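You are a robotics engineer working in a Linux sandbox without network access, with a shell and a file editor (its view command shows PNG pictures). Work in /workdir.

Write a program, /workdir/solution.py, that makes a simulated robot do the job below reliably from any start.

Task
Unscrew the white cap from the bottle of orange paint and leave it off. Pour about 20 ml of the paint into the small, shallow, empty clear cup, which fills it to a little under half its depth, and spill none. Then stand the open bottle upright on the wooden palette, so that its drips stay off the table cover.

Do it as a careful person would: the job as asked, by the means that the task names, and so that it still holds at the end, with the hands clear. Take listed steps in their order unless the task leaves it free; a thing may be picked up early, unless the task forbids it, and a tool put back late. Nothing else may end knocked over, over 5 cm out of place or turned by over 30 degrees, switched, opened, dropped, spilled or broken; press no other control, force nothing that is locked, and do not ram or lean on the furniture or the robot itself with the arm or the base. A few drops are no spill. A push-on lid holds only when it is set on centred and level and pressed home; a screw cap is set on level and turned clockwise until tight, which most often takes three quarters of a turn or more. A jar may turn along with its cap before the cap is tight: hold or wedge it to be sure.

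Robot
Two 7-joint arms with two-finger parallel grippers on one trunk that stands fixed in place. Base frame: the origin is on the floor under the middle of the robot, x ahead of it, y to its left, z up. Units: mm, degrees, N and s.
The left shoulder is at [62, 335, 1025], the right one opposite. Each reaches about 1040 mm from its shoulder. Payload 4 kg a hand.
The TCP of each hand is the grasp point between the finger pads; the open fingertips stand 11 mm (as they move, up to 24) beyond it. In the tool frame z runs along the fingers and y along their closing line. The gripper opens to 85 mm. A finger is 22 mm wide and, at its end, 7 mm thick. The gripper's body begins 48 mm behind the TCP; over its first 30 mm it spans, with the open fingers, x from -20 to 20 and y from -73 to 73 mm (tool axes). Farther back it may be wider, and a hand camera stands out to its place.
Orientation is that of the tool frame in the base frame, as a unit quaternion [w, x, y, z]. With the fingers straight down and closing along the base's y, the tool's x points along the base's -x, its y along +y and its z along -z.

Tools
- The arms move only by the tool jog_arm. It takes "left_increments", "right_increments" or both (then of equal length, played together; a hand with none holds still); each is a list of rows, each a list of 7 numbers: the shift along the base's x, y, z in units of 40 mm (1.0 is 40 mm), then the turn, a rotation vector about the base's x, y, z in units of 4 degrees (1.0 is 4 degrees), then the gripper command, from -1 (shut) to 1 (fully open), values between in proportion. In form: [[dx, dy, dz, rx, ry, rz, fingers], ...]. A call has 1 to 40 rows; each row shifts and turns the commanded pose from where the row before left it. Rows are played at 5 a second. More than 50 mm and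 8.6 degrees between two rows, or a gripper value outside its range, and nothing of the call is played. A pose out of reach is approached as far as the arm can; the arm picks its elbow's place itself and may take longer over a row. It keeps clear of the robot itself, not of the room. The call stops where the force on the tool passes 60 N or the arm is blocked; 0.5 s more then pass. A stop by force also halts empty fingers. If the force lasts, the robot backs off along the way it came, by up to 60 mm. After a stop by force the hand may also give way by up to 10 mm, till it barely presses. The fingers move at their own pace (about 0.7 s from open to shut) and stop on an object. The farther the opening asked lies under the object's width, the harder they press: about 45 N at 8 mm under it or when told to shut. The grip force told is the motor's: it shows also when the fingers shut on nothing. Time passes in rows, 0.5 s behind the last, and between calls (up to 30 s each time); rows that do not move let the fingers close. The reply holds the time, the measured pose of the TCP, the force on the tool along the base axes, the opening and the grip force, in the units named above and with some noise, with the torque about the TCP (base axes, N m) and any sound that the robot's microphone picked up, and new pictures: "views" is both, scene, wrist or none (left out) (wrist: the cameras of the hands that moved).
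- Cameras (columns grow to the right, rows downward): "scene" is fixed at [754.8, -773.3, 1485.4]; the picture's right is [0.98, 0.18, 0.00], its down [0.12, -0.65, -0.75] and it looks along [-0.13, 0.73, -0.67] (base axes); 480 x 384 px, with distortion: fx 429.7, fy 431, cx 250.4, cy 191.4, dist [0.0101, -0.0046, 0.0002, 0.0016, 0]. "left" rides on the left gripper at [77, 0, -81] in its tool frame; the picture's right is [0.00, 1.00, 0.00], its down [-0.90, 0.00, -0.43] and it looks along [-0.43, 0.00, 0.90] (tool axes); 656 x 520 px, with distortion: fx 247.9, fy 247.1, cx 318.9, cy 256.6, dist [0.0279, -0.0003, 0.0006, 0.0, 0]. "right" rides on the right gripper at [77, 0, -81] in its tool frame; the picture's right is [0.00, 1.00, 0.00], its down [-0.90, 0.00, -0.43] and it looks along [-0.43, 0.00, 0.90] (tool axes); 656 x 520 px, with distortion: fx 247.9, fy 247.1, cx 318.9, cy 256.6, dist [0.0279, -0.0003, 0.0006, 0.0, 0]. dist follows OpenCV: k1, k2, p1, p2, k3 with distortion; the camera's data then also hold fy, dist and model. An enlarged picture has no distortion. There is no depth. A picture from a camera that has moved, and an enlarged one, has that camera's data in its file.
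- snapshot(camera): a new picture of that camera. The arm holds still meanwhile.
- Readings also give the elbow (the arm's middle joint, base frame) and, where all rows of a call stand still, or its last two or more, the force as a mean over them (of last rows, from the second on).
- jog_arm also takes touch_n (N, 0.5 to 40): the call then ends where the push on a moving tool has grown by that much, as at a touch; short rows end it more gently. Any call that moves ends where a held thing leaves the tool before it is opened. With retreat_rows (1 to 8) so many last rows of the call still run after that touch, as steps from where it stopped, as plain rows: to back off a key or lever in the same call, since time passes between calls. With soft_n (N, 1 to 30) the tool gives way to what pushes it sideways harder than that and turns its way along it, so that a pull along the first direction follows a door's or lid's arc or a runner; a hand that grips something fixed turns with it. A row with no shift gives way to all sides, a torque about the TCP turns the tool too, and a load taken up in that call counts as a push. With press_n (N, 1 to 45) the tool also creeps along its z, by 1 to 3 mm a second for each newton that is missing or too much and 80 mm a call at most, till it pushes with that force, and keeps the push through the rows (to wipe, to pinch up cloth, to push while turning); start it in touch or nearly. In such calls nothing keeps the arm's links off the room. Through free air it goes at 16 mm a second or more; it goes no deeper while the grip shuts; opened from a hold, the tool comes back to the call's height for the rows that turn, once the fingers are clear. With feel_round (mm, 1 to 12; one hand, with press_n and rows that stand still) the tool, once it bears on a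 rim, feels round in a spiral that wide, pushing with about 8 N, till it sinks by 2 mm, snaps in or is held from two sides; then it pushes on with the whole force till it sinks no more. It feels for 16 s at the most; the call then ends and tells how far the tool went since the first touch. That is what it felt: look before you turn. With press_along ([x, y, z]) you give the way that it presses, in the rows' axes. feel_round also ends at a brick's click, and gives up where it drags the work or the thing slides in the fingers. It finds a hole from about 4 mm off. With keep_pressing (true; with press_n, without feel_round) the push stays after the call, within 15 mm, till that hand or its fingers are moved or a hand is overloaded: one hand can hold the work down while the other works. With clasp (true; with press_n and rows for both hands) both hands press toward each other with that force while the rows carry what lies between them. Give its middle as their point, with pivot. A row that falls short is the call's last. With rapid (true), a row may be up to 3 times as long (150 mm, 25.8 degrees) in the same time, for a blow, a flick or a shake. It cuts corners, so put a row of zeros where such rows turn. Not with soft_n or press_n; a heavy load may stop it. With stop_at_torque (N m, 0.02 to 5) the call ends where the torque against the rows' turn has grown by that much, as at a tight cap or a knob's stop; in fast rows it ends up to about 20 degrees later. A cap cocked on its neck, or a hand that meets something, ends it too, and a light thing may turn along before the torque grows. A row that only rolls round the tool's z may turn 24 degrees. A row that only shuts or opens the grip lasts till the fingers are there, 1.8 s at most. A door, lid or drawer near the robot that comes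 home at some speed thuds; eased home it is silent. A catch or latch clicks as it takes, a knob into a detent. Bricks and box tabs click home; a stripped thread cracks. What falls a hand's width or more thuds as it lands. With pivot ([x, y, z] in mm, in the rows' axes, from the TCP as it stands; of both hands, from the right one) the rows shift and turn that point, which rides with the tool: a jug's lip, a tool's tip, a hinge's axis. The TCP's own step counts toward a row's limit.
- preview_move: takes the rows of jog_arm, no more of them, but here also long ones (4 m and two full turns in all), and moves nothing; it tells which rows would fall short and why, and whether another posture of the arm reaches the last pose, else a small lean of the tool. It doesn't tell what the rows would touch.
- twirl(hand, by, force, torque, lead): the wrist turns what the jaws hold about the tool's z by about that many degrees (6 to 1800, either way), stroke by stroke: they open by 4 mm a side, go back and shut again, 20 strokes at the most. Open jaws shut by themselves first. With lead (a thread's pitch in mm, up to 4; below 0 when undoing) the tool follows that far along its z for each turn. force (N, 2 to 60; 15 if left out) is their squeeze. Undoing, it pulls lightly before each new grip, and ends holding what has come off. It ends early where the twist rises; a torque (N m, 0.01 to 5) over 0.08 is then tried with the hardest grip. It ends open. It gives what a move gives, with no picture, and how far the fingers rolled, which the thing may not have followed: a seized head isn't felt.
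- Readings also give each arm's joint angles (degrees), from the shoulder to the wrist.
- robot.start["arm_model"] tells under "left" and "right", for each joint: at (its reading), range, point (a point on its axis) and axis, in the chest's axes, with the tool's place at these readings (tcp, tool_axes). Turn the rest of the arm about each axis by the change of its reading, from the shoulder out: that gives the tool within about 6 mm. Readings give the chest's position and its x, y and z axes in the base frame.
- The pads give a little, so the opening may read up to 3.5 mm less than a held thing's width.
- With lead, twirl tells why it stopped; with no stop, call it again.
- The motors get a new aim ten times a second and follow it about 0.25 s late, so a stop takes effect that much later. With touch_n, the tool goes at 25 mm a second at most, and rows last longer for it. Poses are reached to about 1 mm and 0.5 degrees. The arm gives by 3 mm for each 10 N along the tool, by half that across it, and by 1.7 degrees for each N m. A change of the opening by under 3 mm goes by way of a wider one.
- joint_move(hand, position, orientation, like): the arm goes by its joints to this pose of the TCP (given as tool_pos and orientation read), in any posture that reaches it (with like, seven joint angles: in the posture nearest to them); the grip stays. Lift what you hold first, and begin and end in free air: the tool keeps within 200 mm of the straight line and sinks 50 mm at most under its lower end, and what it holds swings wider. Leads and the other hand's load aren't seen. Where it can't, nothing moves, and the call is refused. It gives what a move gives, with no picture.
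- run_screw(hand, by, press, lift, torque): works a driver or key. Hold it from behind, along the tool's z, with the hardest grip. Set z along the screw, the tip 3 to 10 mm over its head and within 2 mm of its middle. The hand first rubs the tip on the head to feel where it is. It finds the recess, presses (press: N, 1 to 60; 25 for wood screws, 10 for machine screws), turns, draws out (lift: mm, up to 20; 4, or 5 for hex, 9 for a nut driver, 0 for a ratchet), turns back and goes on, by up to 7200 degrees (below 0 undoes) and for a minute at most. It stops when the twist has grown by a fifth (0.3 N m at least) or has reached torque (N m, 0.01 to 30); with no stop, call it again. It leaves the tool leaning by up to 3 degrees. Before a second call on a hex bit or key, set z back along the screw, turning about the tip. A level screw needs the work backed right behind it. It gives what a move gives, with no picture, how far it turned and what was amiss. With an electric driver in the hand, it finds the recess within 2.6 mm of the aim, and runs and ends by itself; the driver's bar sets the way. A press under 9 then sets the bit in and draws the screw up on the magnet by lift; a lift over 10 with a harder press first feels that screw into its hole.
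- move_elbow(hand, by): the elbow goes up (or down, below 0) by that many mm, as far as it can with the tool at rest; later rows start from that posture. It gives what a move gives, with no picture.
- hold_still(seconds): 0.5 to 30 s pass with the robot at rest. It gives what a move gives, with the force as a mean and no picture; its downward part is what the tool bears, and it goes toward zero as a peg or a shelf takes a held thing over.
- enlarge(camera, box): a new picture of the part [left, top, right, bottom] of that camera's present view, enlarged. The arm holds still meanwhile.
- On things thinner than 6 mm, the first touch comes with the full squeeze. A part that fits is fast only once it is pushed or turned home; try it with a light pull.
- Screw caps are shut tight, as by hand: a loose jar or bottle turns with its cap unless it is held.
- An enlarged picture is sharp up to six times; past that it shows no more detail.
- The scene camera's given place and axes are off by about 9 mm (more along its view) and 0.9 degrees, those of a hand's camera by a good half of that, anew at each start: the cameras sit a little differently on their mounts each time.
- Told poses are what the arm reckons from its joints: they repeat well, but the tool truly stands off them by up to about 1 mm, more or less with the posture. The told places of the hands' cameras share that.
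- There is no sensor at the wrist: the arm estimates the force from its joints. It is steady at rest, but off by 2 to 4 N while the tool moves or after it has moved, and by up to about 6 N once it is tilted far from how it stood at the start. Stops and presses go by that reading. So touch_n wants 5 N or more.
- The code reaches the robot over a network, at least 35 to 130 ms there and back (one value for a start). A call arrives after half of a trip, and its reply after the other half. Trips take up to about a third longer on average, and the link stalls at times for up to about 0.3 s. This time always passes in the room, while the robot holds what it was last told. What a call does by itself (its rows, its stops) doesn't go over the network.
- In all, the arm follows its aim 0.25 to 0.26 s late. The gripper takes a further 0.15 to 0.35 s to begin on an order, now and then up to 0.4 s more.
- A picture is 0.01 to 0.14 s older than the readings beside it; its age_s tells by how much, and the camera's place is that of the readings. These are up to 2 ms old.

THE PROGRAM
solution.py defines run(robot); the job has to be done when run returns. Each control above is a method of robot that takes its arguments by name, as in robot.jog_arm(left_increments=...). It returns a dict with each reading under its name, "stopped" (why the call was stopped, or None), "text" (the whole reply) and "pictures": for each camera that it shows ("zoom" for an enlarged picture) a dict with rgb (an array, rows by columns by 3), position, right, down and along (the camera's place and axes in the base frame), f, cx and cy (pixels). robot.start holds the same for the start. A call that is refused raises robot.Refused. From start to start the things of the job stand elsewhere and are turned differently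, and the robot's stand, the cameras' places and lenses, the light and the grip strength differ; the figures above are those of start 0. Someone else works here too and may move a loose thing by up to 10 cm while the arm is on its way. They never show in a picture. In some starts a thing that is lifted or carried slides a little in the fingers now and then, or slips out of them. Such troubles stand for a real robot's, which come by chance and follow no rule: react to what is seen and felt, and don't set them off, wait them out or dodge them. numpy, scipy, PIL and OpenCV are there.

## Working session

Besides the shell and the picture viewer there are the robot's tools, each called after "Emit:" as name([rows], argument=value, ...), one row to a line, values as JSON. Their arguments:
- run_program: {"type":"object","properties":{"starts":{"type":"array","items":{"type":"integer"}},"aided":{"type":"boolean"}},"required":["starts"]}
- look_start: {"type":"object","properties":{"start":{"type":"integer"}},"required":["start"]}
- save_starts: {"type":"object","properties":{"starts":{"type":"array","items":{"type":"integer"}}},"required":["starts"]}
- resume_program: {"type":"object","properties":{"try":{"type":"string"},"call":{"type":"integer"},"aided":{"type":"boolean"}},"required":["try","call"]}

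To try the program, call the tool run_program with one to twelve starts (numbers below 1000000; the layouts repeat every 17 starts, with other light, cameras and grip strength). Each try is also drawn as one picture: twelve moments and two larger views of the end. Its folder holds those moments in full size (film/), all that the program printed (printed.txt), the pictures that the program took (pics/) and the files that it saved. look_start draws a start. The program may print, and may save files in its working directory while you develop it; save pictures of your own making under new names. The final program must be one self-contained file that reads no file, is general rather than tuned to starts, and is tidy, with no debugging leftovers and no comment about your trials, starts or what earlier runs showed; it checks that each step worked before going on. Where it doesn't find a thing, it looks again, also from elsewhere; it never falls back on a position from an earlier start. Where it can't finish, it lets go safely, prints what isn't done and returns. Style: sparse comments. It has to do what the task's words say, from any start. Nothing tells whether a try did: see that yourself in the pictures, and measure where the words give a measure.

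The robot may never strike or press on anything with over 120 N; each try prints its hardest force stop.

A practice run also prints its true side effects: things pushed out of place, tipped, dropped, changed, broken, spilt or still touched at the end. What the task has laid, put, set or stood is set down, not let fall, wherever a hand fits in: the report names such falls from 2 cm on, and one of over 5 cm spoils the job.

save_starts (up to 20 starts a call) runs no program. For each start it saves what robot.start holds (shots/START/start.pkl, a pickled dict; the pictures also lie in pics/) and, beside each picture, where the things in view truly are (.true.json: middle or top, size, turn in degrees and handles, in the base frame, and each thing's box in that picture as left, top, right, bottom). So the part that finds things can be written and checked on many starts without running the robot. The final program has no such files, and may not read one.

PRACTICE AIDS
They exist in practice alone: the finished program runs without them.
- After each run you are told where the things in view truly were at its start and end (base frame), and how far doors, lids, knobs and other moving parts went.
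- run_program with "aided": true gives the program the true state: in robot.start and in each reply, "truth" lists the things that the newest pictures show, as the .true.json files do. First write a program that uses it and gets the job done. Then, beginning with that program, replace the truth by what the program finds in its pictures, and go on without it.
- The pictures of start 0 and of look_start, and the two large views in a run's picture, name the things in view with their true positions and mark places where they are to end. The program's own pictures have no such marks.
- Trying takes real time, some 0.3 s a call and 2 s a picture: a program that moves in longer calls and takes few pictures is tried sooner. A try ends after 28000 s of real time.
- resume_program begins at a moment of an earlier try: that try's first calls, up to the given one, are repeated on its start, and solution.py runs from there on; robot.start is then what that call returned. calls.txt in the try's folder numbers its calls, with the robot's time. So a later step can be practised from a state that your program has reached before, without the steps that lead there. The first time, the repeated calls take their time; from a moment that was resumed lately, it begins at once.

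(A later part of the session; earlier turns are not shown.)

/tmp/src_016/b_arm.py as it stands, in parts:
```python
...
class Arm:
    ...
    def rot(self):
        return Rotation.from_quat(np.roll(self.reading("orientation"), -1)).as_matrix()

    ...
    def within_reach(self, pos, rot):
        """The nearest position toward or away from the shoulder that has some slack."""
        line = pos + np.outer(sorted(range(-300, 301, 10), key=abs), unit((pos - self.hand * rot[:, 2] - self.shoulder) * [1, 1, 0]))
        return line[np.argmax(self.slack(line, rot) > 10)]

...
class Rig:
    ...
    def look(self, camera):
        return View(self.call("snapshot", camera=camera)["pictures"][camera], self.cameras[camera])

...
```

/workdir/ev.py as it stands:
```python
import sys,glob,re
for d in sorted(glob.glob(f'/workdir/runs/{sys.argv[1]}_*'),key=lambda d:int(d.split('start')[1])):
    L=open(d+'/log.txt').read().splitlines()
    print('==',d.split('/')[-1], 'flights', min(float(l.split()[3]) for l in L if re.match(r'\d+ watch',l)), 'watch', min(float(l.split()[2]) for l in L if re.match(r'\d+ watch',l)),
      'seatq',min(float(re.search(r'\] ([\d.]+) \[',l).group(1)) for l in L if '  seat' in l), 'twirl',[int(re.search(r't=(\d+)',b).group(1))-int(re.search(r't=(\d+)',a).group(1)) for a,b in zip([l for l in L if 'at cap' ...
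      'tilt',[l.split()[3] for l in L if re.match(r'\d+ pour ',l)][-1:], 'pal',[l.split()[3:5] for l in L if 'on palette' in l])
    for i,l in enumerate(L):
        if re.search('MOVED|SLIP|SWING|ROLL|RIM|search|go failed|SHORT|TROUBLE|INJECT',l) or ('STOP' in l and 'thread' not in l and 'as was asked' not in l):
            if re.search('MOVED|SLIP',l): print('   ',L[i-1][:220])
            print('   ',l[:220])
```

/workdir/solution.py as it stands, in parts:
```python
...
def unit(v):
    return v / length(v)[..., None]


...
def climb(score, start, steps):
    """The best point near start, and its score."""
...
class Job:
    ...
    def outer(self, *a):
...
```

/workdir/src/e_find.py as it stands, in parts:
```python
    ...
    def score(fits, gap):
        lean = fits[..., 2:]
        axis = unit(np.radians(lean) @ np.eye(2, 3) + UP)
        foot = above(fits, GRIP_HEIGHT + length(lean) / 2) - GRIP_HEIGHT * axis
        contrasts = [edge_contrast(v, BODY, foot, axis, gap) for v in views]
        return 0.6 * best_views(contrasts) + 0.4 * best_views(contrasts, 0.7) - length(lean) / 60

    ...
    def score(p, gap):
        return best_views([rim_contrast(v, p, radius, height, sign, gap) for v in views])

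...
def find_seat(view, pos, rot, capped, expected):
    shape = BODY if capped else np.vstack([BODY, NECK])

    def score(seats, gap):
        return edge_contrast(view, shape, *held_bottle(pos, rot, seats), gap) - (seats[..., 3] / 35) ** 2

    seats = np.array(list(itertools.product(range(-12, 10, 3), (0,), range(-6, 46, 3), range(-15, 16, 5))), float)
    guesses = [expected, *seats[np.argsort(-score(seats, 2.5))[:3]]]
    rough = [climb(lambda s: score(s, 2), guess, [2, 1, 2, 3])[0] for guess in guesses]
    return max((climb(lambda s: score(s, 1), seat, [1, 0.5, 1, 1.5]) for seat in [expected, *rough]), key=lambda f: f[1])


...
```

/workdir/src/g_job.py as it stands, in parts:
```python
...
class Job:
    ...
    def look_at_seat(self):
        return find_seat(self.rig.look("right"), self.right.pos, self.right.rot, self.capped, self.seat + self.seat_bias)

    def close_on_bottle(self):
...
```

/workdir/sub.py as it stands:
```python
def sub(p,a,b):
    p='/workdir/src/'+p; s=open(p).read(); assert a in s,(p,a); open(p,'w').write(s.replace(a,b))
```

Emit:
run_program(starts=[102,105,109,103,107], aided=true)

```text
start 102: the program ran to its end; ended at 264 s after 236 calls; force stops 0; side effects: none; picture: runs/019_start102/film.png
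truly, at the start (base frame, mm): paint bottle middle [880.0, -79.0, 829.0], turned -34.0 degrees; portion cup middle [791.0, -3.0, 775.0], turned -156.0 degrees; paint palette middle [754.0, -315.0, 762.0], turned -47.0 degrees; round brush middle [466.0, 291.0, 828.0], turned -45.0 degrees; white wine glass middle [592.0, 178.0, 835.0], turned 135.0 degrees; small rinse cup middle [489.0, 268.0, 790.0], turned 135.0 degrees; cup lid middle [682.0, 203.0, 789.0], turned 58.0 degrees; cup of black paint middle [682.0, 203.0, 774.0], turned 58.0 degrees; cup lid middle [723.0, 149.0, 784.0], turned 22.0 degrees; small cup of black paint middle [723.0, 149.0, 771.0], turned 22.0 degrees; cup lid middle [634.0, 412.0, 791.0], turned -81.0 degrees
truly, at the end (base frame, mm): paint bottle middle [756.0, -320.0, 833.0], turned -64.0 degrees; portion cup middle [791.0, -3.0, 775.0], turned -156.0 degrees; paint palette middle [754.0, -315.0, 762.0], turned -47.0 degrees; white wine glass middle [592.0, 178.0, 835.0], turned 135.0 degrees; cup lid middle [682.0, 203.0, 789.0], turned 58.0 degrees; cup lid middle [723.0, 149.0, 784.0], turned 22.0 degrees; cup lid middle [934.0, -207.0, 791.0], turned 20.0 degrees; round brush middle [466.0, 291.0, 828.0], turned -45.0 degrees; cup of black paint middle [682.0, 203.0, 774.0], turned 58.0 degrees; small cup of black paint middle [723.0, 149.0, 771.0], turned 22.0 degrees; cup of mauve paint middle [934.0, -207.0, 775.0], turned 20.0 degrees; small rinse cup middle [489.0, 268.0, 790.0], turned 135.0 degrees; easel arm middle [849.0, 260.0, 1079.0], turned to 63.0 degrees (shut 26.0, open 100.0); table easel middle [920.0, 159.0, 960.0], turned -44.0 degrees; sunset painting middle [937.0, 145.0, 1030.0], turned -44.0 degrees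; cup lid middle [855.0, 78.0, 761.0], turned 136.0 degrees
truly, parts that move: easel arm turns from 26 (shut) to 100 (open) degrees: 63 at the start, 63 to 63 on the way, 63 at the end; easel arm turns from 26 (shut) to 100 (open) degrees: 63 at the start, 63 to 63 on the way, 63 at the end; easel arm turns from 26 (shut) to 100 (open) degrees: 63 at the start, 63 to 63 on the way, 63 at the end
Done: the cap is off, the cup holds about 20.8 ml and the bottle stands on the palette.

start 105: the program ran to its end; ended at 244 s after 207 calls; force stops 0; side effects: none; picture: runs/019_start105/film.png
truly, at the start (base frame, mm): paint bottle middle [655.0, -54.0, 829.0], turned 134.0 degrees; portion cup middle [567.0, 136.0, 775.0], turned -127.0 degrees; paint palette middle [774.0, -308.0, 762.0], turned -44.0 degrees; white wine glass middle [627.0, 213.0, 835.0], turned 135.0 degrees; bottle cap middle [655.0, -54.0, 892.0], turned 134.0 degrees; round brush middle [501.0, 326.0, 828.0], turned -45.0 degrees; small rinse cup middle [524.0, 303.0, 790.0], turned 135.0 degrees; cup lid middle [717.0, 238.0, 789.0], turned 58.0 degrees; cup of black paint middle [717.0, 238.0, 774.0], turned 58.0 degrees
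truly, at the end (base frame, mm): paint bottle middle [770.0, -306.0, 833.0], turned 74.0 degrees; portion cup middle [567.0, 136.0, 775.0], turned -127.0 degrees; paint palette middle [774.0, -308.0, 762.0], turned -44.0 degrees; white wine glass middle [627.0, 213.0, 835.0], turned 135.0 degrees; bottle cap middle [438.0, 193.0, 769.0], turned 63.0 degrees; cup lid middle [717.0, 238.0, 789.0], turned 58.0 degrees; round brush middle [501.0, 326.0, 828.0], turned -45.0 degrees; small rinse cup middle [524.0, 303.0, 790.0], turned 135.0 degrees; cup lid middle [969.0, -171.0, 791.0], turned 20.0 degrees; cup of black paint middle [717.0, 238.0, 774.0], turned 58.0 degrees; small cup of black paint middle [758.0, 184.0, 771.0], turned 22.0 degrees; cup of mauve paint middle [969.0, -171.0, 775.0], turned 20.0 degrees; table easel middle [956.0, 195.0, 960.0], turned -44.0 degrees; sunset painting middle [972.0, 180.0, 1030.0], turned -44.0 degrees; cup lid middle [891.0, 113.0, 761.0], turned 136.0 degrees
truly, parts that move: easel arm turns from 26 (shut) to 100 (open) degrees: 63 at the start, 63 to 63 on the way, 63 at the end
Done: the cap is off, the cup holds about 20.4 ml and the bottle stands on the palette.

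start 109: the program ran to its end; ended at 286 s after 256 calls; force stops 0; side effects: none; picture: runs/019_start109/film.png
truly, at the start (base frame, mm): paint bottle middle [480.0, -342.0, 829.0], turned 108.0 degrees; portion cup middle [666.0, -540.0, 775.0], turned -30.0 degrees; paint palette middle [440.0, -750.0, 762.0], turned 90.0 degrees; bottle cap middle [480.0, -342.0, 892.0], turned 108.0 degrees; white wine glass middle [644.0, -292.0, 835.0], turned 90.0 degrees; round brush middle [635.0, -124.0, 828.0], turned -90.0 degrees; small rinse cup middle [635.0, -156.0, 790.0], turned 90.0 degrees; cup lid middle [717.0, -405.0, 784.0], turned -23.0 degrees
truly, at the end (base frame, mm): paint bottle middle [450.0, -758.0, 833.0], turned 38.0 degrees; portion cup middle [666.0, -540.0, 775.0], turned -30.0 degrees; paint palette middle [440.0, -750.0, 762.0], turned 90.0 degrees; cup lid middle [615.0, -806.0, 791.0], turned -25.0 degrees; cup of mauve paint middle [615.0, -806.0, 775.0], turned -25.0 degrees; white wine glass middle [644.0, -292.0, 835.0], turned 90.0 degrees; small rinse cup middle [635.0, -156.0, 790.0], turned 90.0 degrees; cup lid middle [726.0, -339.0, 789.0], turned 13.0 degrees; cup lid middle [757.0, -703.0, 761.0], turned -164.0 degrees; cup lid middle [752.0, -629.0, 761.0], turned 132.0 degrees
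truly, parts that move: easel arm turns from 26 (shut) to 100 (open) degrees: 63 at the start, 63 to 63 on the way, 63 at the end; easel arm turns from 26 (shut) to 100 (open) degrees: 63 at the start, 63 to 63 on the way, 63 at the end; easel arm turns from 26 (shut) to 100 (open) degrees: 63 at the start, 63 to 63 on the way, 63 at the end
Done: the cap is off, the cup holds about 19.4 ml and the bottle stands on the palette.

start 103: the program ran to its end; ended at 234 s after 219 calls; force stops 0; side effects: none; picture: runs/019_start103/film.png
truly, at the start (base frame, mm): paint bottle middle [826.0, 27.0, 829.0], turned 163.0 degrees; portion cup middle [705.0, 95.0, 775.0], turned -175.0 degrees; paint palette middle [806.0, -255.0, 762.0], turned 135.0 degrees; round brush middle [501.0, 326.0, 828.0], turned -45.0 degrees; white wine glass middle [627.0, 213.0, 835.0], turned 135.0 degrees; small rinse cup middle [524.0, 303.0, 790.0], turned 135.0 degrees; cup lid middle [717.0, 238.0, 789.0], turned 58.0 degrees; cup of black paint middle [717.0, 238.0, 774.0], turned 58.0 degrees; bottle cap middle [826.0, 27.0, 892.0], turned 163.0 degrees
truly, at the end (base frame, mm): paint bottle middle [805.0, -257.0, 833.0], turned 152.0 degrees; portion cup middle [705.0, 95.0, 775.0], turned -175.0 degrees; paint palette middle [806.0, -255.0, 762.0], turned 135.0 degrees; white wine glass middle [627.0, 213.0, 835.0], turned 135.0 degrees; bottle cap middle [454.0, 185.0, 769.0], turned -57.0 degrees; cup lid middle [969.0, -171.0, 791.0], turned 20.0 degrees; cup of mauve paint middle [969.0, -171.0, 775.0], turned 20.0 degrees; round brush middle [501.0, 326.0, 828.0], turned -45.0 degrees; small rinse cup middle [524.0, 303.0, 790.0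], turned 135.0 degrees; cup lid middle [717.0, 238.0, 789.0], turned 58.0 degrees; cup lid middle [758.0, 184.0, 784.0], turned 22.0 degrees; cup of black paint middle [717.0, 238.0, 774.0], turned 58.0 degrees; small cup of black paint middle [758.0, 184.0, 771.0], turned 22.0 degrees; cup lid middle [997.0, 3.0, 761.0], turned -119.0 degrees; cup lid middle [941.0, 51.0, 761.0], turned 177.0 degrees
truly, parts that move: easel arm turns from 26 (shut) to 100 (open) degrees: 63 at the start, 63 to 63 on the way, 63 at the end; easel arm turns from 26 (shut) to 100 (open) degrees: 63 at the start, 63 to 63 on the way, 63 at the end; easel arm turns from 26 (shut) to 100 (open) degrees: 63 at the start, 63 to 63 on the way, 63 at the end
Done: the cap is off, the cup holds about 19.9 ml and the bottle stands on the palette.

start 107: the program ran to its end; ended at 231 s after 216 calls; force stops 0; side effects: none; picture: runs/019_start107/film.png
truly, at the start (base frame, mm): paint bottle middle [751.0, 0.0, 829.0], turned 68.0 degrees; portion cup middle [747.0, -115.0, 775.0], turned 44.0 degrees; paint palette middle [841.0, -290.0, 762.0], turned 135.0 degrees; round brush middle [537.0, 291.0, 828.0], turned -45.0 degrees; white wine glass middle [662.0, 178.0, 835.0], turned 135.0 degrees; small rinse cup middle [559.0, 268.0, 790.0], turned 135.0 degrees; bottle cap middle [751.0, 0.0, 892.0], turned 68.0 degrees
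truly, at the end (base frame, mm): paint bottle middle [842.0, -294.0, 833.0], turned 24.0 degrees; portion cup middle [747.0, -115.0, 775.0], turned 44.0 degrees; paint palette middle [841.0, -290.0, 762.0], turned 135.0 degrees; white wine glass middle [662.0, 178.0, 835.0], turned 135.0 degrees; cup lid middle [1005.0, -207.0, 791.0], turned 20.0 degrees; cup of mauve paint middle [1005.0, -207.0, 775.0], turned 20.0 degrees; cup lid middle [753.0, 203.0, 789.0], turned 58.0 degrees; round brush middle [537.0, 291.0, 828.0], turned -45.0 degrees; cup lid middle [793.0, 149.0, 784.0], turned 22.0 degrees; small rinse cup middle [559.0, 268.0, 790.0], turned 135.0 degrees; bottle cap middle [468.0, 172.0, 769.0], turned -164.0 degrees; cup of black paint middle [753.0, 203.0, 774.0], turned 58.0 degrees; small cup of black paint middle [793.0, 149.0, 771.0], turned 22.0 degrees; easel arm middle [920.0, 260.0, 1079.0], turned to 63.0 degrees (shut 26.0, open 100.0); table easel middle [991.0, 159.0, 960.0], turned -44.0 degrees; sunset painting middle [1007.0, 145.0, 1030.0], turned -44.0 degrees
truly, parts that move: easel arm turns from 26 (shut) to 100 (open) degrees: 63 at the start, 63 to 63 on the way, 63 at the end; easel arm turns from 26 (shut) to 100 (open) degrees: 63 at the start, 63 to 63 on the way, 63 at the end; easel arm turns from 26 (shut) to 100 (open) degrees: 63 at the start, 63 to 63 on the way, 63 at the end
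Done: the cap is off, the cup holds about 20.8 ml and the bottle stands on the palette.
```

```bash
cd /workdir && python3 ev.py 019; cat t19.py
```

```text
== 019_start102 flights 37.27 watch 16.49 seatq 0.44 twirl [13] tilt ['81.40'] pal [['64.29', '36.40'], ['90.95', '0.00'], ['144.24', '0.00']]
    16 INJECT uncap bottle (-70, -60)
    25 search bottle [881.6, -81.0] 0.44
    87 INJECT pour cup (-90, -30)
    90   relook cup l [792.7, -6.4] 0.12 94.05 TRUE [791.0, -3.0, 775.0] 0
    90 MOVED cup
    188 INJECT stand_on_palette palette (-20, 90)
    209 search palette [756.8, -322.8] 0.92
== 019_start103 flights 40.0 watch 29.46 seatq 0.46 twirl [12] tilt ['81.80'] pal [['97.30', '0.00'], ['131.51', '0.00']]
    18 INJECT approach bottle (10, -95)
    24 search bottle [825.1, 26.0] 0.45
    86 INJECT carry_to_pour cup (40, -85)
    89   relook cup l [704.3, 95.1] 0.14 93.68 TRUE [705.0, 95.0, 775.0] 0
    89 MOVED cup
    194 INJECT carry_to_palette palette (-90, 20)
== 019_start105 flights 40.0 watch 48.33 seatq 0.5 twirl [29] tilt ['81.40'] pal [['86.87', '0.00'], ['130.44', '0.00']]
    16 INJECT uncap bottle (90, 20)
    16 INJECT uncap glass (60, -60)
    20   relook glass lr [630.4, 212.2] 0.08 84.74 TRUE [627.0, 213.0, 835.0] 0
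    20 MOVED glass
    25 search bottle [656.7, -58.4] 0.44
    71 INJECT carry_to_pour cup (-70, -60)
    74   relook cup l [568.5, 132.0] 0.12 90.50 TRUE [567.0, 136.0, 775.0] 0
    74 MOVED cup
    182 INJECT carry_to_palette palette (70, 60)
== 019_start107 flights 40.0 watch 47.08 seatq 0.49 twirl [13] tilt ['82.20'] pal [['78.39', '0.00'], ['127.78', '0.00']]
    18 INJECT approach bottle (-90, 30)
    24 search bottle [752.4, -1.6] 0.58
    72 INJECT pour cup (-90, 40)
    75   relook cup l [748.4, -117.2] 0.12 98.19 TRUE [747.0, -115.0, 775.0] 0
    75 MOVED cup
    191 INJECT carry_to_palette palette (-60, -60)
== 019_start109 flights 40.0 watch 42.5 seatq 0.43 twirl [29] tilt ['81.40'] pal [['37.69', '48.11'], ['44.32', '0.00'], ['74.23', '0.00']]
    16 INJECT uncap bottle (-30, -90)
    25 search bottle [480.3, -344.3] 0.36
    83 INJECT carry_to_pour cup (-95, 10)
    86   relook cup l [666.0, -542.4] 0.12 96.15 TRUE [666.0, -540.0, 775.0] 0
    86 MOVED cup
    200 INJECT stand_on_palette palette (80, 50)
    226 search palette [431.8, -756.8] 0.93
import glob,re
for d in sorted(glob.glob('runs/01[3-9]_*')+glob.glob('runs/02*')):
    try: L=open(d+'/log.txt').read().splitlines()
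    except: continue
    P=[l.split() for l in L if re.match(r'\d+ pour ',l)]
    P=[(float(p[2]),float(p[3]),float(p[4]),float(p[5])) for p in P]
    F=[l.split()[2] for l in L if re.match(r'\d+ poured',l)]
    s=' '.join(f"{p[1]:g}:{p[2]:.1f}" for p in P if p[2]>0.015)
    print(d[5:],s,'| r',P[-1][3] if P else '', 'dt',round(P[-1][0]-P[-2][0],1) if P else '','F',F)
```

View /workdir/runs/019_start105/film.png

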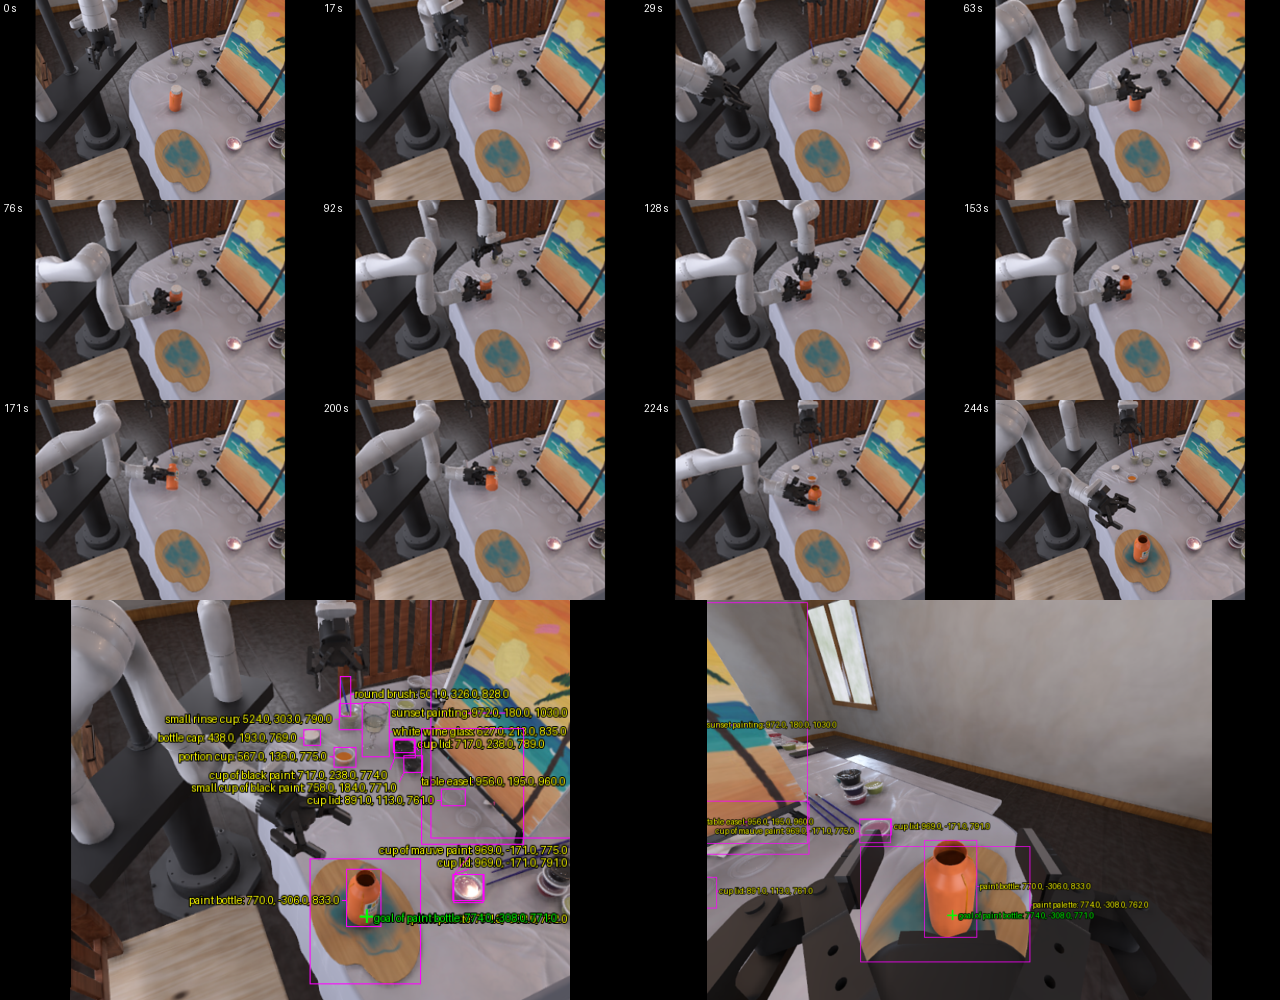

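```bash
cd /workdir && for s in 103 105 107 102 109; do echo == $s; grep -n -E "palette|route|set down|standing" runs/019_start$s/log.txt | tail -22 | cut -c1-200; done; python3 t19.py | tail -30
```

```text
== 103
52:51   relook palette l [827.3, -305.7] 0.50 54.23 TRUE [806.0, -255.0, 762.0] 0
56:54   relook palette l [835.5, -279.2] 0.65 38.59 TRUE [806.0, -255.0, 762.0] 0
60:57   relook palette l [827.2, -269.6] 0.78 26.36 TRUE [806.0, -255.0, 762.0] 0
64:60   relook palette l [809.8, -259.0] 0.94 6.07 TRUE [806.0, -255.0, 762.0] 0
68:63   relook palette l [805.4, -256.4] 0.98 1.18 TRUE [806.0, -255.0, 762.0] 0
69:65 set down [r t=99 p=[580.  16. 834.] j=[ 40.  70.  -7. 122. -23. -97.   2.] F=[-2.  2.  1.] op=61.7 ez=1172] TRUE [584.0, 17.0, 845.0] 0
78:81 route [[584.0, 17.1, 20.0], [728.0, -6.9, 40.0], [756.7, 32.5, 40.0]]
91:89 route [[620.0, 11.1, 25.0], [716.0, 5.1, 20.0], [732.3, 18.1, 20.0]]
155:183 route [[732.3, 18.1, 20.0], [804.2, -256.6, 10.0]]
158:185   relook palette l [806.2, -257.9] 0.95 2.39 TRUE [806.0, -255.0, 762.0] 0
161:188   relook palette l [806.1, -257.6] 0.95 2.19 TRUE [806.0, -255.0, 762.0] 0
164:191   relook palette l [827.9, -281.0] 0.70 33.98 TRUE [806.0, -255.0, 762.0] 0
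167:194   relook palette l [847.6, -297.6] 0.48 59.67 TRUE [806.0, -255.0, 762.0] 0
169:194 INJECT carry_to_palette palette (-90, 20)
171:197   relook palette l [887.3, -308.9] 0.15 187.57 TRUE [806.0, -255.0, 762.0] 0
174:200   relook palette l [714.2, -166.6] 0.04 70.00 TRUE [806.0, -255.0, 762.0] 0
177:203   relook palette l [846.5, -182.2] 0.07 143.07 TRUE [806.0, -255.0, 762.0] 0
180:206   relook palette l [788.1, -213.1] 0.49 77.53 TRUE [806.0, -255.0, 762.0] 0
182:209 on palette 97.30 0.00
183:211 set down [r t=228 p=[ 800. -258.  837.] j=[  8.  68.   9. 103.   6. -77.  -9.] F=[-2.  1.  0.] op=61.7 ez=1178] TRUE [804.0, -257.0, 846.0] 0
184:216 standing [805.4, -256.9] 0.59
185:219 on palette 131.51 0.00
== 105
47:47   relook palette l [783.2, -326.9] 0.77 23.47 TRUE [774.0, -308.0, 762.0] 0
51:50   relook palette l [769.4, -308.1] 0.96 1.09 TRUE [774.0, -308.0, 762.0] 0
53:52 set down [r t=88 p=[579.  -2. 834.] j=[  9.  70.  -9. 122.  36. -88.  13.] F=[ 2. -0. -2.] op=61.5 ez=1169] TRUE [581.0, 3.0, 846.0] 0
62:68 route [[581.7, 1.7, 50.0], [609.3, 63.8, 30.0]]
72:74 route [[581.7, 1.7, 50.0], [596.5, 54.9, 20.0]]
131:162 route [[596.5, 54.9, 20.0], [770.2, -307.4, -10.0]]
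134:164   relook palette l [773.1, -307.7] 1.00 2.88 TRUE [774.0, -308.0, 762.0] 0
136:167   relook palette l [773.5, -307.6] 0.99 3.27 TRUE [774.0, -308.0, 762.0] 0
138:170   relook palette l [773.4, -307.8] 1.00 3.22 TRUE [774.0, -308.0, 762.0] 0
140:173   relook palette l [773.3, -307.9] 0.99 3.11 TRUE [774.0, -308.0, 762.0] 0
142:176   relook palette l [774.1, -309.7] 0.99 4.50 TRUE [774.0, -308.0, 762.0] 0
144:179   relook palette l [786.6, -329.8] 0.78 27.75 TRUE [774.0, -308.0, 762.0] 0
146:182   relook palette l [808.3, -347.7] 0.52 55.45 TRUE [774.0, -308.0, 762.0] 0
147:182 INJECT carry_to_palette palette (70, 60)
149:185   relook palette l [854.9, -311.6] 0.24 65.87 TRUE [774.0, -308.0, 762.0] 0
151:188   relook palette l [843.6, -282.8] 0.22 35.59 TRUE [774.0, -308.0, 762.0] 0
153:191   relook palette l [779.5, -256.4] 0.41 61.35 TRUE [774.0, -308.0, 762.0] 0
155:194   relook palette l [769.2, -261.4] 0.52 72.42 TRUE [774.0, -308.0, 762.0] 0
156:197 on palette 86.87 0.00
157:199 set down [r t=238 p=[ 767. -306.  838.] j=[ -1.  70. -17. 108. -17. -85.  16.] F=[-2.  4. -3.] op=61.5 ez=1171] TRUE [770.0, -306.0, 846.0] 0
158:204 standing [772.3, -307.5] 0.70
159:207 on palette 130.44 0.00
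== 107
31:37 route [[751.7, -0.1, 30.0], [597.9, 29.2, 30.0]]
34:39   relook palette l [846.8, -298.7] 0.93 6.56 TRUE [841.0, -290.0, 762.0] 0
37:42   relook palette l [889.2, -306.8] 0.53 48.62 TRUE [841.0, -290.0, 762.0] 0
40:45   relook palette l [856.8, -301.9] 0.82 16.59 TRUE [841.0, -290.0, 762.0] 0
43:48   relook palette l [844.2, -295.3] 0.96 2.34 TRUE [841.0, -290.0, 762.0] 0
46:51   relook palette l [842.9, -293.0] 0.98 1.07 TRUE [841.0, -290.0, 762.0] 0
50:54   relook palette l [843.0, -292.9] 0.98 1.17 TRUE [841.0, -290.0, 762.0] 0
52:56 set down [r t=89 p=[595.  28. 834.] j=[ 32.  70.  -7. 121.  -5. -95.   6.] F=[-1.  1.  4.] op=61.0 ez=1173] TRUE [713.0, 8.0, 845.0] 1
62:72 route [[597.9, 29.2, 30.0], [549.9, -54.8, -20.0], [585.9, -138.8, -30.0], [617.9, -147.8, -30.0]]
68:75 route [[597.9, 29.2, 30.0], [669.9, -186.8, -20.0], [705.9, -198.8, -20.0], [720.4, -194.3, -20.0]]
148:186 route [[720.4, -194.3, -20.0], [765.9, -246.8, -20.0], [842.3, -293.9, -20.0]]
152:188   relook palette l [876.8, -296.6] 0.69 34.55 TRUE [841.0, -290.0, 762.0] 0
155:191   relook palette l [877.5, -298.3] 0.69 35.44 TRUE [841.0, -290.0, 762.0] 0
156:191 INJECT carry_to_palette palette (-60, -60)
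159:194   relook palette l [886.2, -290.3] 0.57 121.80 TRUE [841.0, -290.0, 762.0] 0
162:197   relook palette l [880.6, -279.7] 0.56 123.15 TRUE [841.0, -290.0, 762.0] 0
165:200   relook palette l [862.0, -261.2] 0.53 122.22 TRUE [841.0, -290.0, 762.0] 0
168:203   relook palette l [849.0, -247.6] 0.48 125.45 TRUE [841.0, -290.0, 762.0] 0
169:206 on palette 78.39 0.00
170:208 set down [r t=225 p=[ 839. -293.  838.] j=[ 12.  71.  -7.  88. -36. -71.  17.] F=[-0.  3.  4.] op=59.9 ez=1162] TRUE [841.0, -294.0, 845.0] 0
171:213 standing [844.2, -295.5] 0.68
172:216 on palette 127.78 0.00
== 102
76:71 set down [r t=106 p=[579.   8. 835.] j=[ 49.  69.  -4. 118. -41. -92.  -1.] F=[1. 1. 3.] op=60.1 ez=1178] TRUE [580.0, 9.0, 845.0] 0
86:87 route [[582.5, 7.5, 10.0], [630.5, -112.5, -10.0], [687.7, -111.9, -10.0]]
92:90 route [[582.5, 7.5, 10.0], [762.5, -100.5, -10.0], [778.4, -87.2, -10.0]]
162:188 INJECT stand_on_palette palette (-20, 90)
163:188 route [[778.4, -87.2, -10.0], [734.4, -222.2, -10.0]]
167:190   relook palette l [780.7, -366.4] 0.41 151.46 TRUE [754.0, -315.0, 762.0] 0
170:193   relook palette l [762.0, -380.7] 0.31 160.82 TRUE [754.0, -315.0, 762.0] 0
173:196   relook palette l [824.1, -381.2] 0.17 182.56 TRUE [754.0, -315.0, 762.0] 0
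176:199   relook palette l [734.4, -222.2] 0.00 0.00 TRUE [754.0, -315.0, 762.0] 0
179:202   relook palette l [840.9, -308.1] 0.12 136.88 TRUE [754.0, -315.0, 762.0] 0
180:205 on palette 64.29 36.40
183:209 search palette [756.8, -322.8] 0.92
184:209 route [[734.4, -222.2, -10.0], [756.8, -322.8, -20.0]]
187:211   relook palette l [756.8, -322.8] 0.00 0.00 TRUE [754.0, -315.0, 762.0] 0
189:214   relook palette l [756.8, -322.8] 0.00 0.00 TRUE [754.0, -315.0, 762.0] 0
191:217   relook palette l [832.3, -286.7] 0.12 83.60 TRUE [754.0, -315.0, 762.0] 0
193:220   relook palette l [757.1, -256.2] 0.38 66.54 TRUE [754.0, -315.0, 762.0] 0
195:223   relook palette l [755.9, -273.2] 0.56 49.52 TRUE [754.0, -315.0, 762.0] 0
196:226 on palette 90.95 0.00
197:228 set down [r t=257 p=[ 754. -321.  839.] j=[ 21.  68.   8. 107. -39. -76.  -2.] F=[1. 2. 4.] op=60.1 ez=1181] TRUE [755.0, -321.0, 844.0] 1
198:233 standing [761.4, -322.4] 0.50
199:236 on palette 144.24 0.00
== 109
84:86 route [[465.8, -268.0, 56.0], [573.8, -606.4, -10.0], [597.8, -618.4, -30.0], [613.3, -605.2, -40.0]]
170:200 INJECT stand_on_palette palette (80, 50)
171:200 route [[613.3, -605.2, -40.0], [517.7, -702.1, -70.0]]
174:203   relook palette l [410.8, -790.1] 0.49 138.46 TRUE [440.0, -750.0, 762.0] 0
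177:206   relook palette l [410.8, -791.5] 0.49 139.34 TRUE [440.0, -750.0, 762.0] 0
180:210   relook palette l [419.9, -836.7] 0.20 166.42 TRUE [440.0, -750.0, 762.0] 0
183:213   relook palette l [398.3, -840.8] 0.06 183.06 TRUE [440.0, -750.0, 762.0] 0
186:216   relook palette l [517.7, -702.1] 0.00 0.00 TRUE [440.0, -750.0, 762.0] 0
189:219   relook palette l [517.7, -702.1] 0.00 0.00 TRUE [440.0, -750.0, 762.0] 0
191:222 on palette 37.69 48.11
194:226 search palette [431.8, -756.8] 0.93
195:226 route [[517.7, -702.1, -70.0], [501.8, -738.4, -40.0], [451.8, -756.8, -10.0]]
198:228   relook palette l [431.8, -756.8] 0.00 0.00 TRUE [440.0, -750.0, 762.0] 0
201:231   relook palette l [431.8, -756.8] 0.00 0.00 TRUE [440.0, -750.0, 762.0] 0
204:234   relook palette l [456.8, -631.8] 0.03 127.48 TRUE [440.0, -750.0, 762.0] 0
207:237   relook palette l [444.2, -657.9] 0.21 99.66 TRUE [440.0, -750.0, 762.0] 0
210:240   relook palette l [439.2, -674.9] 0.33 82.26 TRUE [440.0, -750.0, 762.0] 0
213:243   relook palette l [447.3, -707.0] 0.50 52.13 TRUE [440.0, -750.0, 762.0] 0
215:246 on palette 44.32 0.00
216:248 set down [r t=279 p=[ 449. -756.  840.] j=[ -63.   69.   19.  114.   60. -101.   -7.] F=[-0. -3.  4.] op=61.2 ez=1172] TRUE [449.0, -756.0, 845.0] 2
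217:253 standing [451.6, -757.7] 0.52
218:256 on palette 74.23 0.00
015_start3 79:0.7 80:1.8 80.4:3.9 80.4:6.8 80.4:6.8 80.4:8.7 80.8:9.8 80.8:10.5 81.2:12.4 81.2:14.7 81.2:15.7 81.2:16.9 81.6:17.0 82:19.2 | r 0.98 dt 1.2 F ['21.14']
015_start36 79:1.1 79.4:0.2 80.4:3.6 80.8:6.8 80.8:7.0 80.8:8.2 81.2:9.7 81.2:10.9 81.2:13.1 81.2:13.9 81.2:14.8 81.6:16.7 81.6:17.2 81.6:18.9 | r 0.94 dt 1.1 F ['20.71']
015_start4 79:0.3 80:1.6 80.4:2.7 80.4:5.0 80.4:6.8 80.4:7.2 80.4:8.8 80.8:9.1 81.2:10.7 81.6:12.8 81.6:13.9 81.6:15.0 81.6:16.9 81.6:17.6 81.6:19.6 | r 1.36 dt 1.0 F ['20.56']
015_start6 80:1.8 80.4:3.0 80.4:5.0 80.4:6.2 80.4:6.7 80.8:6.9 81.2:8.6 81.6:10.6 81.6:10.7 81.6:12.9 81.6:14.9 81.6:15.0 81.6:17.0 82:18.9 | r 1.88 dt 1.0 F ['20.26']
015_start8 78:0.1 79:1.0 79.4:1.9 79.8:4.9 79.8:6.8 79.8:6.3 80.2:6.9 80.6:8.8 80.6:10.7 80.6:12.4 80.6:12.8 81:14.7 81:14.8 81.4:16.9 81.8:19.1 | r 1.97 dt 1.1 F ['20.91']
016_start100 79:0.4 80:1.8 80.4:5.2 80.4:6.3 80.4:7.2 80.8:8.4 81.2:10.1 81.2:11.2 81.2:12.9 81.2:14.3 81.2:15.2 81.2:16.8 81.2:17.1 81.6:17.9 | r 0.48 dt 1.1 F ['20.53']
016_start101 80:1.7 80.4:2.7 80.4:4.5 80.4:6.1 80.4:6.8 80.4:6.9 80.8:7.0 81.2:9.0 81.6:10.7 81.6:12.9 81.6:15.2 81.6:15.2 81.6:17.0 82:18.1 | r 1.26 dt 1.2 F ['20.05']
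016_start102 79:0.5 80:3.2 80.4:4.3 80.4:6.2 80.4:6.6 80.8:8.4 81.2:10.6 81.2:11.4 81.2:12.4 81.6:14.7 81.6:15.9 81.6:17.6 | r 1.22 dt 1.2 F ['19.75']
016_start103 79:0.1 80:0.5 81:5.1 81:7.0 81:9.0 81:10.9 81:12.7 81:13.0 81.4:14.8 81.8:16.2 81.8:17.2 81.8:19.3 | r 1.39 dt 1.1 F ['21.58']
016_start104 79:0.9 80:2.6 80.4:3.6 80.4:7.0 80.4:7.0 80.4:8.7 80.8:9.2 81.2:10.8 81.6:13.0 81.6:14.9 81.6:17.1 | r 1.77 dt 1.2 F ['19.10']
016_start105 79:1.6 79.4:2.0 79.8:4.2 79.8:6.5 79.8:7.1 79.8:7.1 80.2:7.1 80.6:9.1 81:10.9 81:12.8 81:13.0 81.4:15.2 81.4:16.6 81.4:17.6 | r 1.04 dt 1.1 F ['20.28']
016_start106 79:0.3 80:0.3 81:5.6 81:7.1 81:9.3 81:10.6 81:11.1 81.4:12.9 81.4:13.3 81.4:15.0 81.4:17.2 | r 1.95 dt 1.0 F ['18.55']
016_start107 79:0.3 80:2.0 80.4:4.2 80.4:6.4 80.4:7.3 80.4:7.5 80.8:9.1 81.2:10.9 81.2:10.9 81.6:12.7 82:15.3 82:17.5 | r 2.27 dt 1.1 F ['19.56']
016_start108 80:1.2 80.4:2.2 80.8:6.6 80.8:7.0 80.8:8.6 81.2:9.0 81.6:10.9 81.6:12.8 81.6:15.0 81.6:16.6 81.6:17.6 | r 1.16 dt 1.1 F ['19.41']
016_start109 79:0.7 80:3.2 80:4.2 80:6.5 80:6.9 80:8.1 80.4:8.8 80.8:10.5 80.8:12.3 80.8:14.6 80.8:14.8 80.8:14.8 81.2:16.7 81.6:18.2 | r 1.43 dt 1.2 F ['20.17']
016_start110 80:2.6 80:5.1 80:6.7 80:6.8 80.4:7.1 80.8:7.2 81.2:7.8 81.6:10.6 81.6:10.9 81.6:12.9 81.6:15.0 81.6:15.2 81.6:17.3 | r 1.14 dt 1.0 F ['19.17']
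016_start111 79:0.0 80:0.1 81:0.1 82:0.1 83:0.1 84:4.5 84:12.9 84:19.2 | r 6.71 dt 1.1 F ['23.05']
018_start100 79:0.7 79.4:2.0 79.8:3.2 80.2:4.7 80.2:6.3 80.2:6.9 80.6:7.0 81:8.9 81.4:10.9 81.4:12.8 81.4:14.3 81.4:15.0 81.8:16.9 81.8:17.2 81.8:19.5 | r 1.15 dt 1.2 F ['19.68']
018_start102 79:0.9 79.4:2.1 79.8:2.4 80.2:3.9 80.6:6.2 80.6:7.0 80.6:8.8 80.6:10.5 80.6:10.9 81:12.3 81.4:14.3 81.4:14.6 81.8:16.3 82.2:18.1 | r 1.42 dt 1.3 F ['20.55']
018_start103 79:0.5 79.4:1.7 79.8:2.7 80.2:3.7 80.6:5.6 80.6:6.8 80.6:8.5 80.6:9.1 80.6:10.8 80.6:10.9 81:12.5 81.4:13.9 81.4:14.9 81.4:16.6 81.4:17.1 81.8:18.9 | r 1.03 dt 1.1 F ['20.94']
018_start105 79:0.1 79.4:1.9 79.8:3.1 79.8:4.1 79.8:6.6 79.8:7.0 79.8:7.1 80.2:7.1 80.6:8.9 81:9.9 81:10.8 81.4:12.9 81.4:13.9 81.4:15.3 81.4:17.3 | r 1.55 dt 1.1 F ['18.69']
018_start107 79:0.4 79.4:2.2 79.8:3.3 79.8:4.6 79.8:6.4 79.8:6.5 80.2:6.7 80.6:6.8 81:8.6 81.4:10.4 81.4:12.2 81.4:13.6 81.4:14.6 81.4:15.6 81.8:17.0 81.8:18.9 | r 1.5 dt 1.1 F ['20.42']
018_start108 79:0.1 79.4:1.9 79.8:3.1 79.8:2.9 80.2:5.8 80.2:7.2 80.2:8.5 80.2:8.8 80.6:10.9 80.6:10.9 81:12.8 81.4:15.0 81.4:15.6 81.4:17.1 81.8:19.4 | r 1.74 dt 1.1 F ['21.11']
018_start109 79:1.2 79.4:1.8 79.8:2.9 80.2:3.8 80.6:6.0 80.6:6.9 80.6:8.6 80.6:9.8 80.6:10.6 81:12.2 81.4:13.2 81.4:15.1 81.4:16.6 81.4:17.9 | r 1.17 dt 1.2 F ['19.73']
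018_start111 79:0.1 79.4:1.6 79.8:2.6 79.8:3.0 80.2:5.0 80.2:6.4 80.2:7.1 80.6:7.6 81:8.8 81.4:10.8 81.4:12.6 81.4:14.3 81.4:15.3 81.4:16.9 81.4:17.2 81.8:18.9 | r 0.9 dt 1.0 F ['20.60']
019_start102 79:1.6 79.4:2.7 79.8:4.2 79.8:5.7 79.8:6.4 80.2:6.4 80.6:8.3 81:10.5 81:12.2 81:14.4 81:14.8 81:16.5 81.4:18.7 | r 1.15 dt 2.0 F ['20.84']
019_start103 79:0.8 79.4:2.0 79.8:2.6 80.2:3.7 80.6:4.5 81:6.7 81:8.4 81:9.7 81:10.8 81:12.7 81:13.2 81:14.8 81.4:15.7 81.4:16.8 81.8:17.8 | r 0.95 dt 1.1 F ['19.93']
019_start105 79:0.5 79.4:2.3 79.8:4.5 79.8:6.5 79.8:6.9 79.8:7.2 80.2:7.7 80.6:9.4 81:11.0 81:13.1 81:15.3 81:15.5 81:17.4 81.4:17.6 | r 0.95 dt 1.1 F ['20.35']
019_start107 79:0.1 79.4:1.9 79.8:3.1 79.8:4.4 79.8:5.0 80.2:6.0 80.6:6.5 81:6.7 81.4:8.6 81.4:11.1 81.4:12.2 81.4:14.4 81.4:14.8 81.4:16.4 81.8:16.8 82.2:18.8 | r 1.17 dt 1.1 F ['20.78']
019_start109 79:1.0 79.4:0.2 79.8:3.4 80.2:6.3 80.2:6.8 80.2:6.8 80.6:8.5 81:10.3 81:11.1 81:12.7 81.4:14.7 81.4:15.8 81.4:17.5 | r 1.19 dt 1.2 F ['19.43']
```

```bash
cd /workdir && cat > final.sh <<'EOF'
cd /workdir && cat src/[a-g]_*.py | grep -v -E '^\s*log\(' > solution.py && python3 -m pyflakes solution.py; python3 -c "import ast;ast.parse(open('/workdir/solution.py').read())" && wc -l solution.py && awk 'length>120{print FILENAME": "FNR": "length}' solution.py; grep -n -E '\blog\(|open\(|truth|import ' solution.py
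EOF
cp solution.py /tmp/solution_019_dev.py; cp -r src /tmp/src_019; sh final.sh; python3 - <<'EOF'
import ast,re,collections
s=open('/workdir/solution.py').read()
t=ast.parse(s)
names=set()
for n in ast.walk(t):
    if isinstance(n,(ast.FunctionDef,ast.ClassDef)): names.add(n.name)
    if isinstance(n,ast.Name) and isinstance(n.ctx,ast.Store): names.add(n.id)
    if isinstance(n,ast.Attribute) and isinstance(n.ctx,ast.Store): names.add(n.attr)
    if isinstance(n,ast.arg): names.add(n.arg)
for n in sorted(names):
    if len(re.findall(r'\b'+n+r'\b',s))<2: print('once',n)
# locals assigned but never read
for f in ast.walk(t):
    if isinstance(f,ast.FunctionDef):
        st={n.id for n in ast.walk(f) if isinstance(n,ast.Name) and isinstance(n.ctx,ast.Store)}|{a.arg for a in f.args.args}
        ld={n.id for n in ast.walk(f) if isinstance(n,ast.Name) and isinstance(n.ctx,ast.Load)}
        u=st-ld-{'_','self'}
        if u: print(f.name,u)
EOF
```

```text
1328 solution.py
solution.py: 217: 133
solution.py: 602: 121
solution.py: 1076: 121
6:import contextlib
7:import itertools
8:from functools import cached_property, partial
10:import cv2
11:import numpy as np
12:from scipy import ndimage, optimize, sparse, spatial
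13:from scipy.sparse import csgraph
14:from scipy.spatial.transform import Rotation
396:        logs = np.log((self.rgb + 4.0) / (self.camera.white + 4.0)).astype(np.float32)
1177:        return not left.move(left.pos + 18 * UP, step=5, touch_n=10) and left.holds(CAP_WIDTH) and self.is_open()
1179:    def is_open(self):
python3.13: No module named pyflakes
```

```bash
cd /workdir && sed -n '217p;602p;1076p' solution.py && python3 - <<'EOF'
from sub import sub
sub('b_arm.py', """        line = pos + np.outer(sorted(range(-300, 301, 10), key=abs), unit((pos - self.hand * rot[:, 2] - self.shoulder) * [1, 1, 0]))
""", """        outward = unit((pos - self.hand * rot[:, 2] - self.shoulder) * [1, 1, 0])
        line = pos + np.outer(sorted(range(-300, 301, 10), key=abs), outward)
""")
sub('e_find.py', """    return max((climb(lambda s: score(s, 1), seat, [1, 0.5, 1, 1.5]) for seat in [expected, *rough]), key=lambda f: f[1])
""", """    fits = [climb(lambda s: score(s, 1), seat, [1, 0.5, 1, 1.5]) for seat in [expected, *rough]]
    return max(fits, key=lambda found: found[1])
""")
sub('g_job.py', """        return find_seat(self.rig.look("right"), self.right.pos, self.right.rot, self.capped, self.seat + self.seat_bias)
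""", """        expected = self.seat + self.seat_bias
        return find_seat(self.rig.look("right"), self.right.pos, self.right.rot, self.capped, expected)
""")
EOF
sed -i 's/ && python3 -m pyflakes solution.py;/;/' final.sh; sh final.sh; python3 - <<'EOF'
import ast,builtins
s=open('/workdir/solution.py').read()
t=ast.parse(s)
defined=set(dir(builtins))
for n in ast.walk(t):
    if isinstance(n,(ast.FunctionDef,ast.ClassDef)): defined.add(n.name)
    if isinstance(n,ast.Name) and isinstance(n.ctx,ast.Store): defined.add(n.id)
    if isinstance(n,ast.arg): defined.add(n.arg)
    if isinstance(n,(ast.Import,ast.ImportFrom)):
        for a in n.names: defined.add((a.asname or a.name).split('.')[0])
    if isinstance(n,ast.ExceptHandler) and n.name: defined.add(n.name)
print('undefined',{n.id for n in ast.walk(t) if isinstance(n,ast.Name)}-defined)
EOF
```

```text
        line = pos + np.outer(sorted(range(-300, 301, 10), key=abs), unit((pos - self.hand * rot[:, 2] - self.shoulder) * [1, 1, 0]))
    return max((climb(lambda s: score(s, 1), seat, [1, 0.5, 1, 1.5]) for seat in [expected, *rough]), key=lambda f: f[1])
        return find_seat(self.rig.look("right"), self.right.pos, self.right.rot, self.capped, self.seat + self.seat_bias)
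1331 solution.py
6:import contextlib
7:import itertools
8:from functools import cached_property, partial
10:import cv2
11:import numpy as np
12:from scipy import ndimage, optimize, sparse, spatial
13:from scipy.sparse import csgraph
14:from scipy.spatial.transform import Rotation
397:        logs = np.log((self.rgb + 4.0) / (self.camera.white + 4.0)).astype(np.float32)
1180:        return not left.move(left.pos + 18 * UP, step=5, touch_n=10) and left.holds(CAP_WIDTH) and self.is_open()
1182:    def is_open(self):
undefined set()
```

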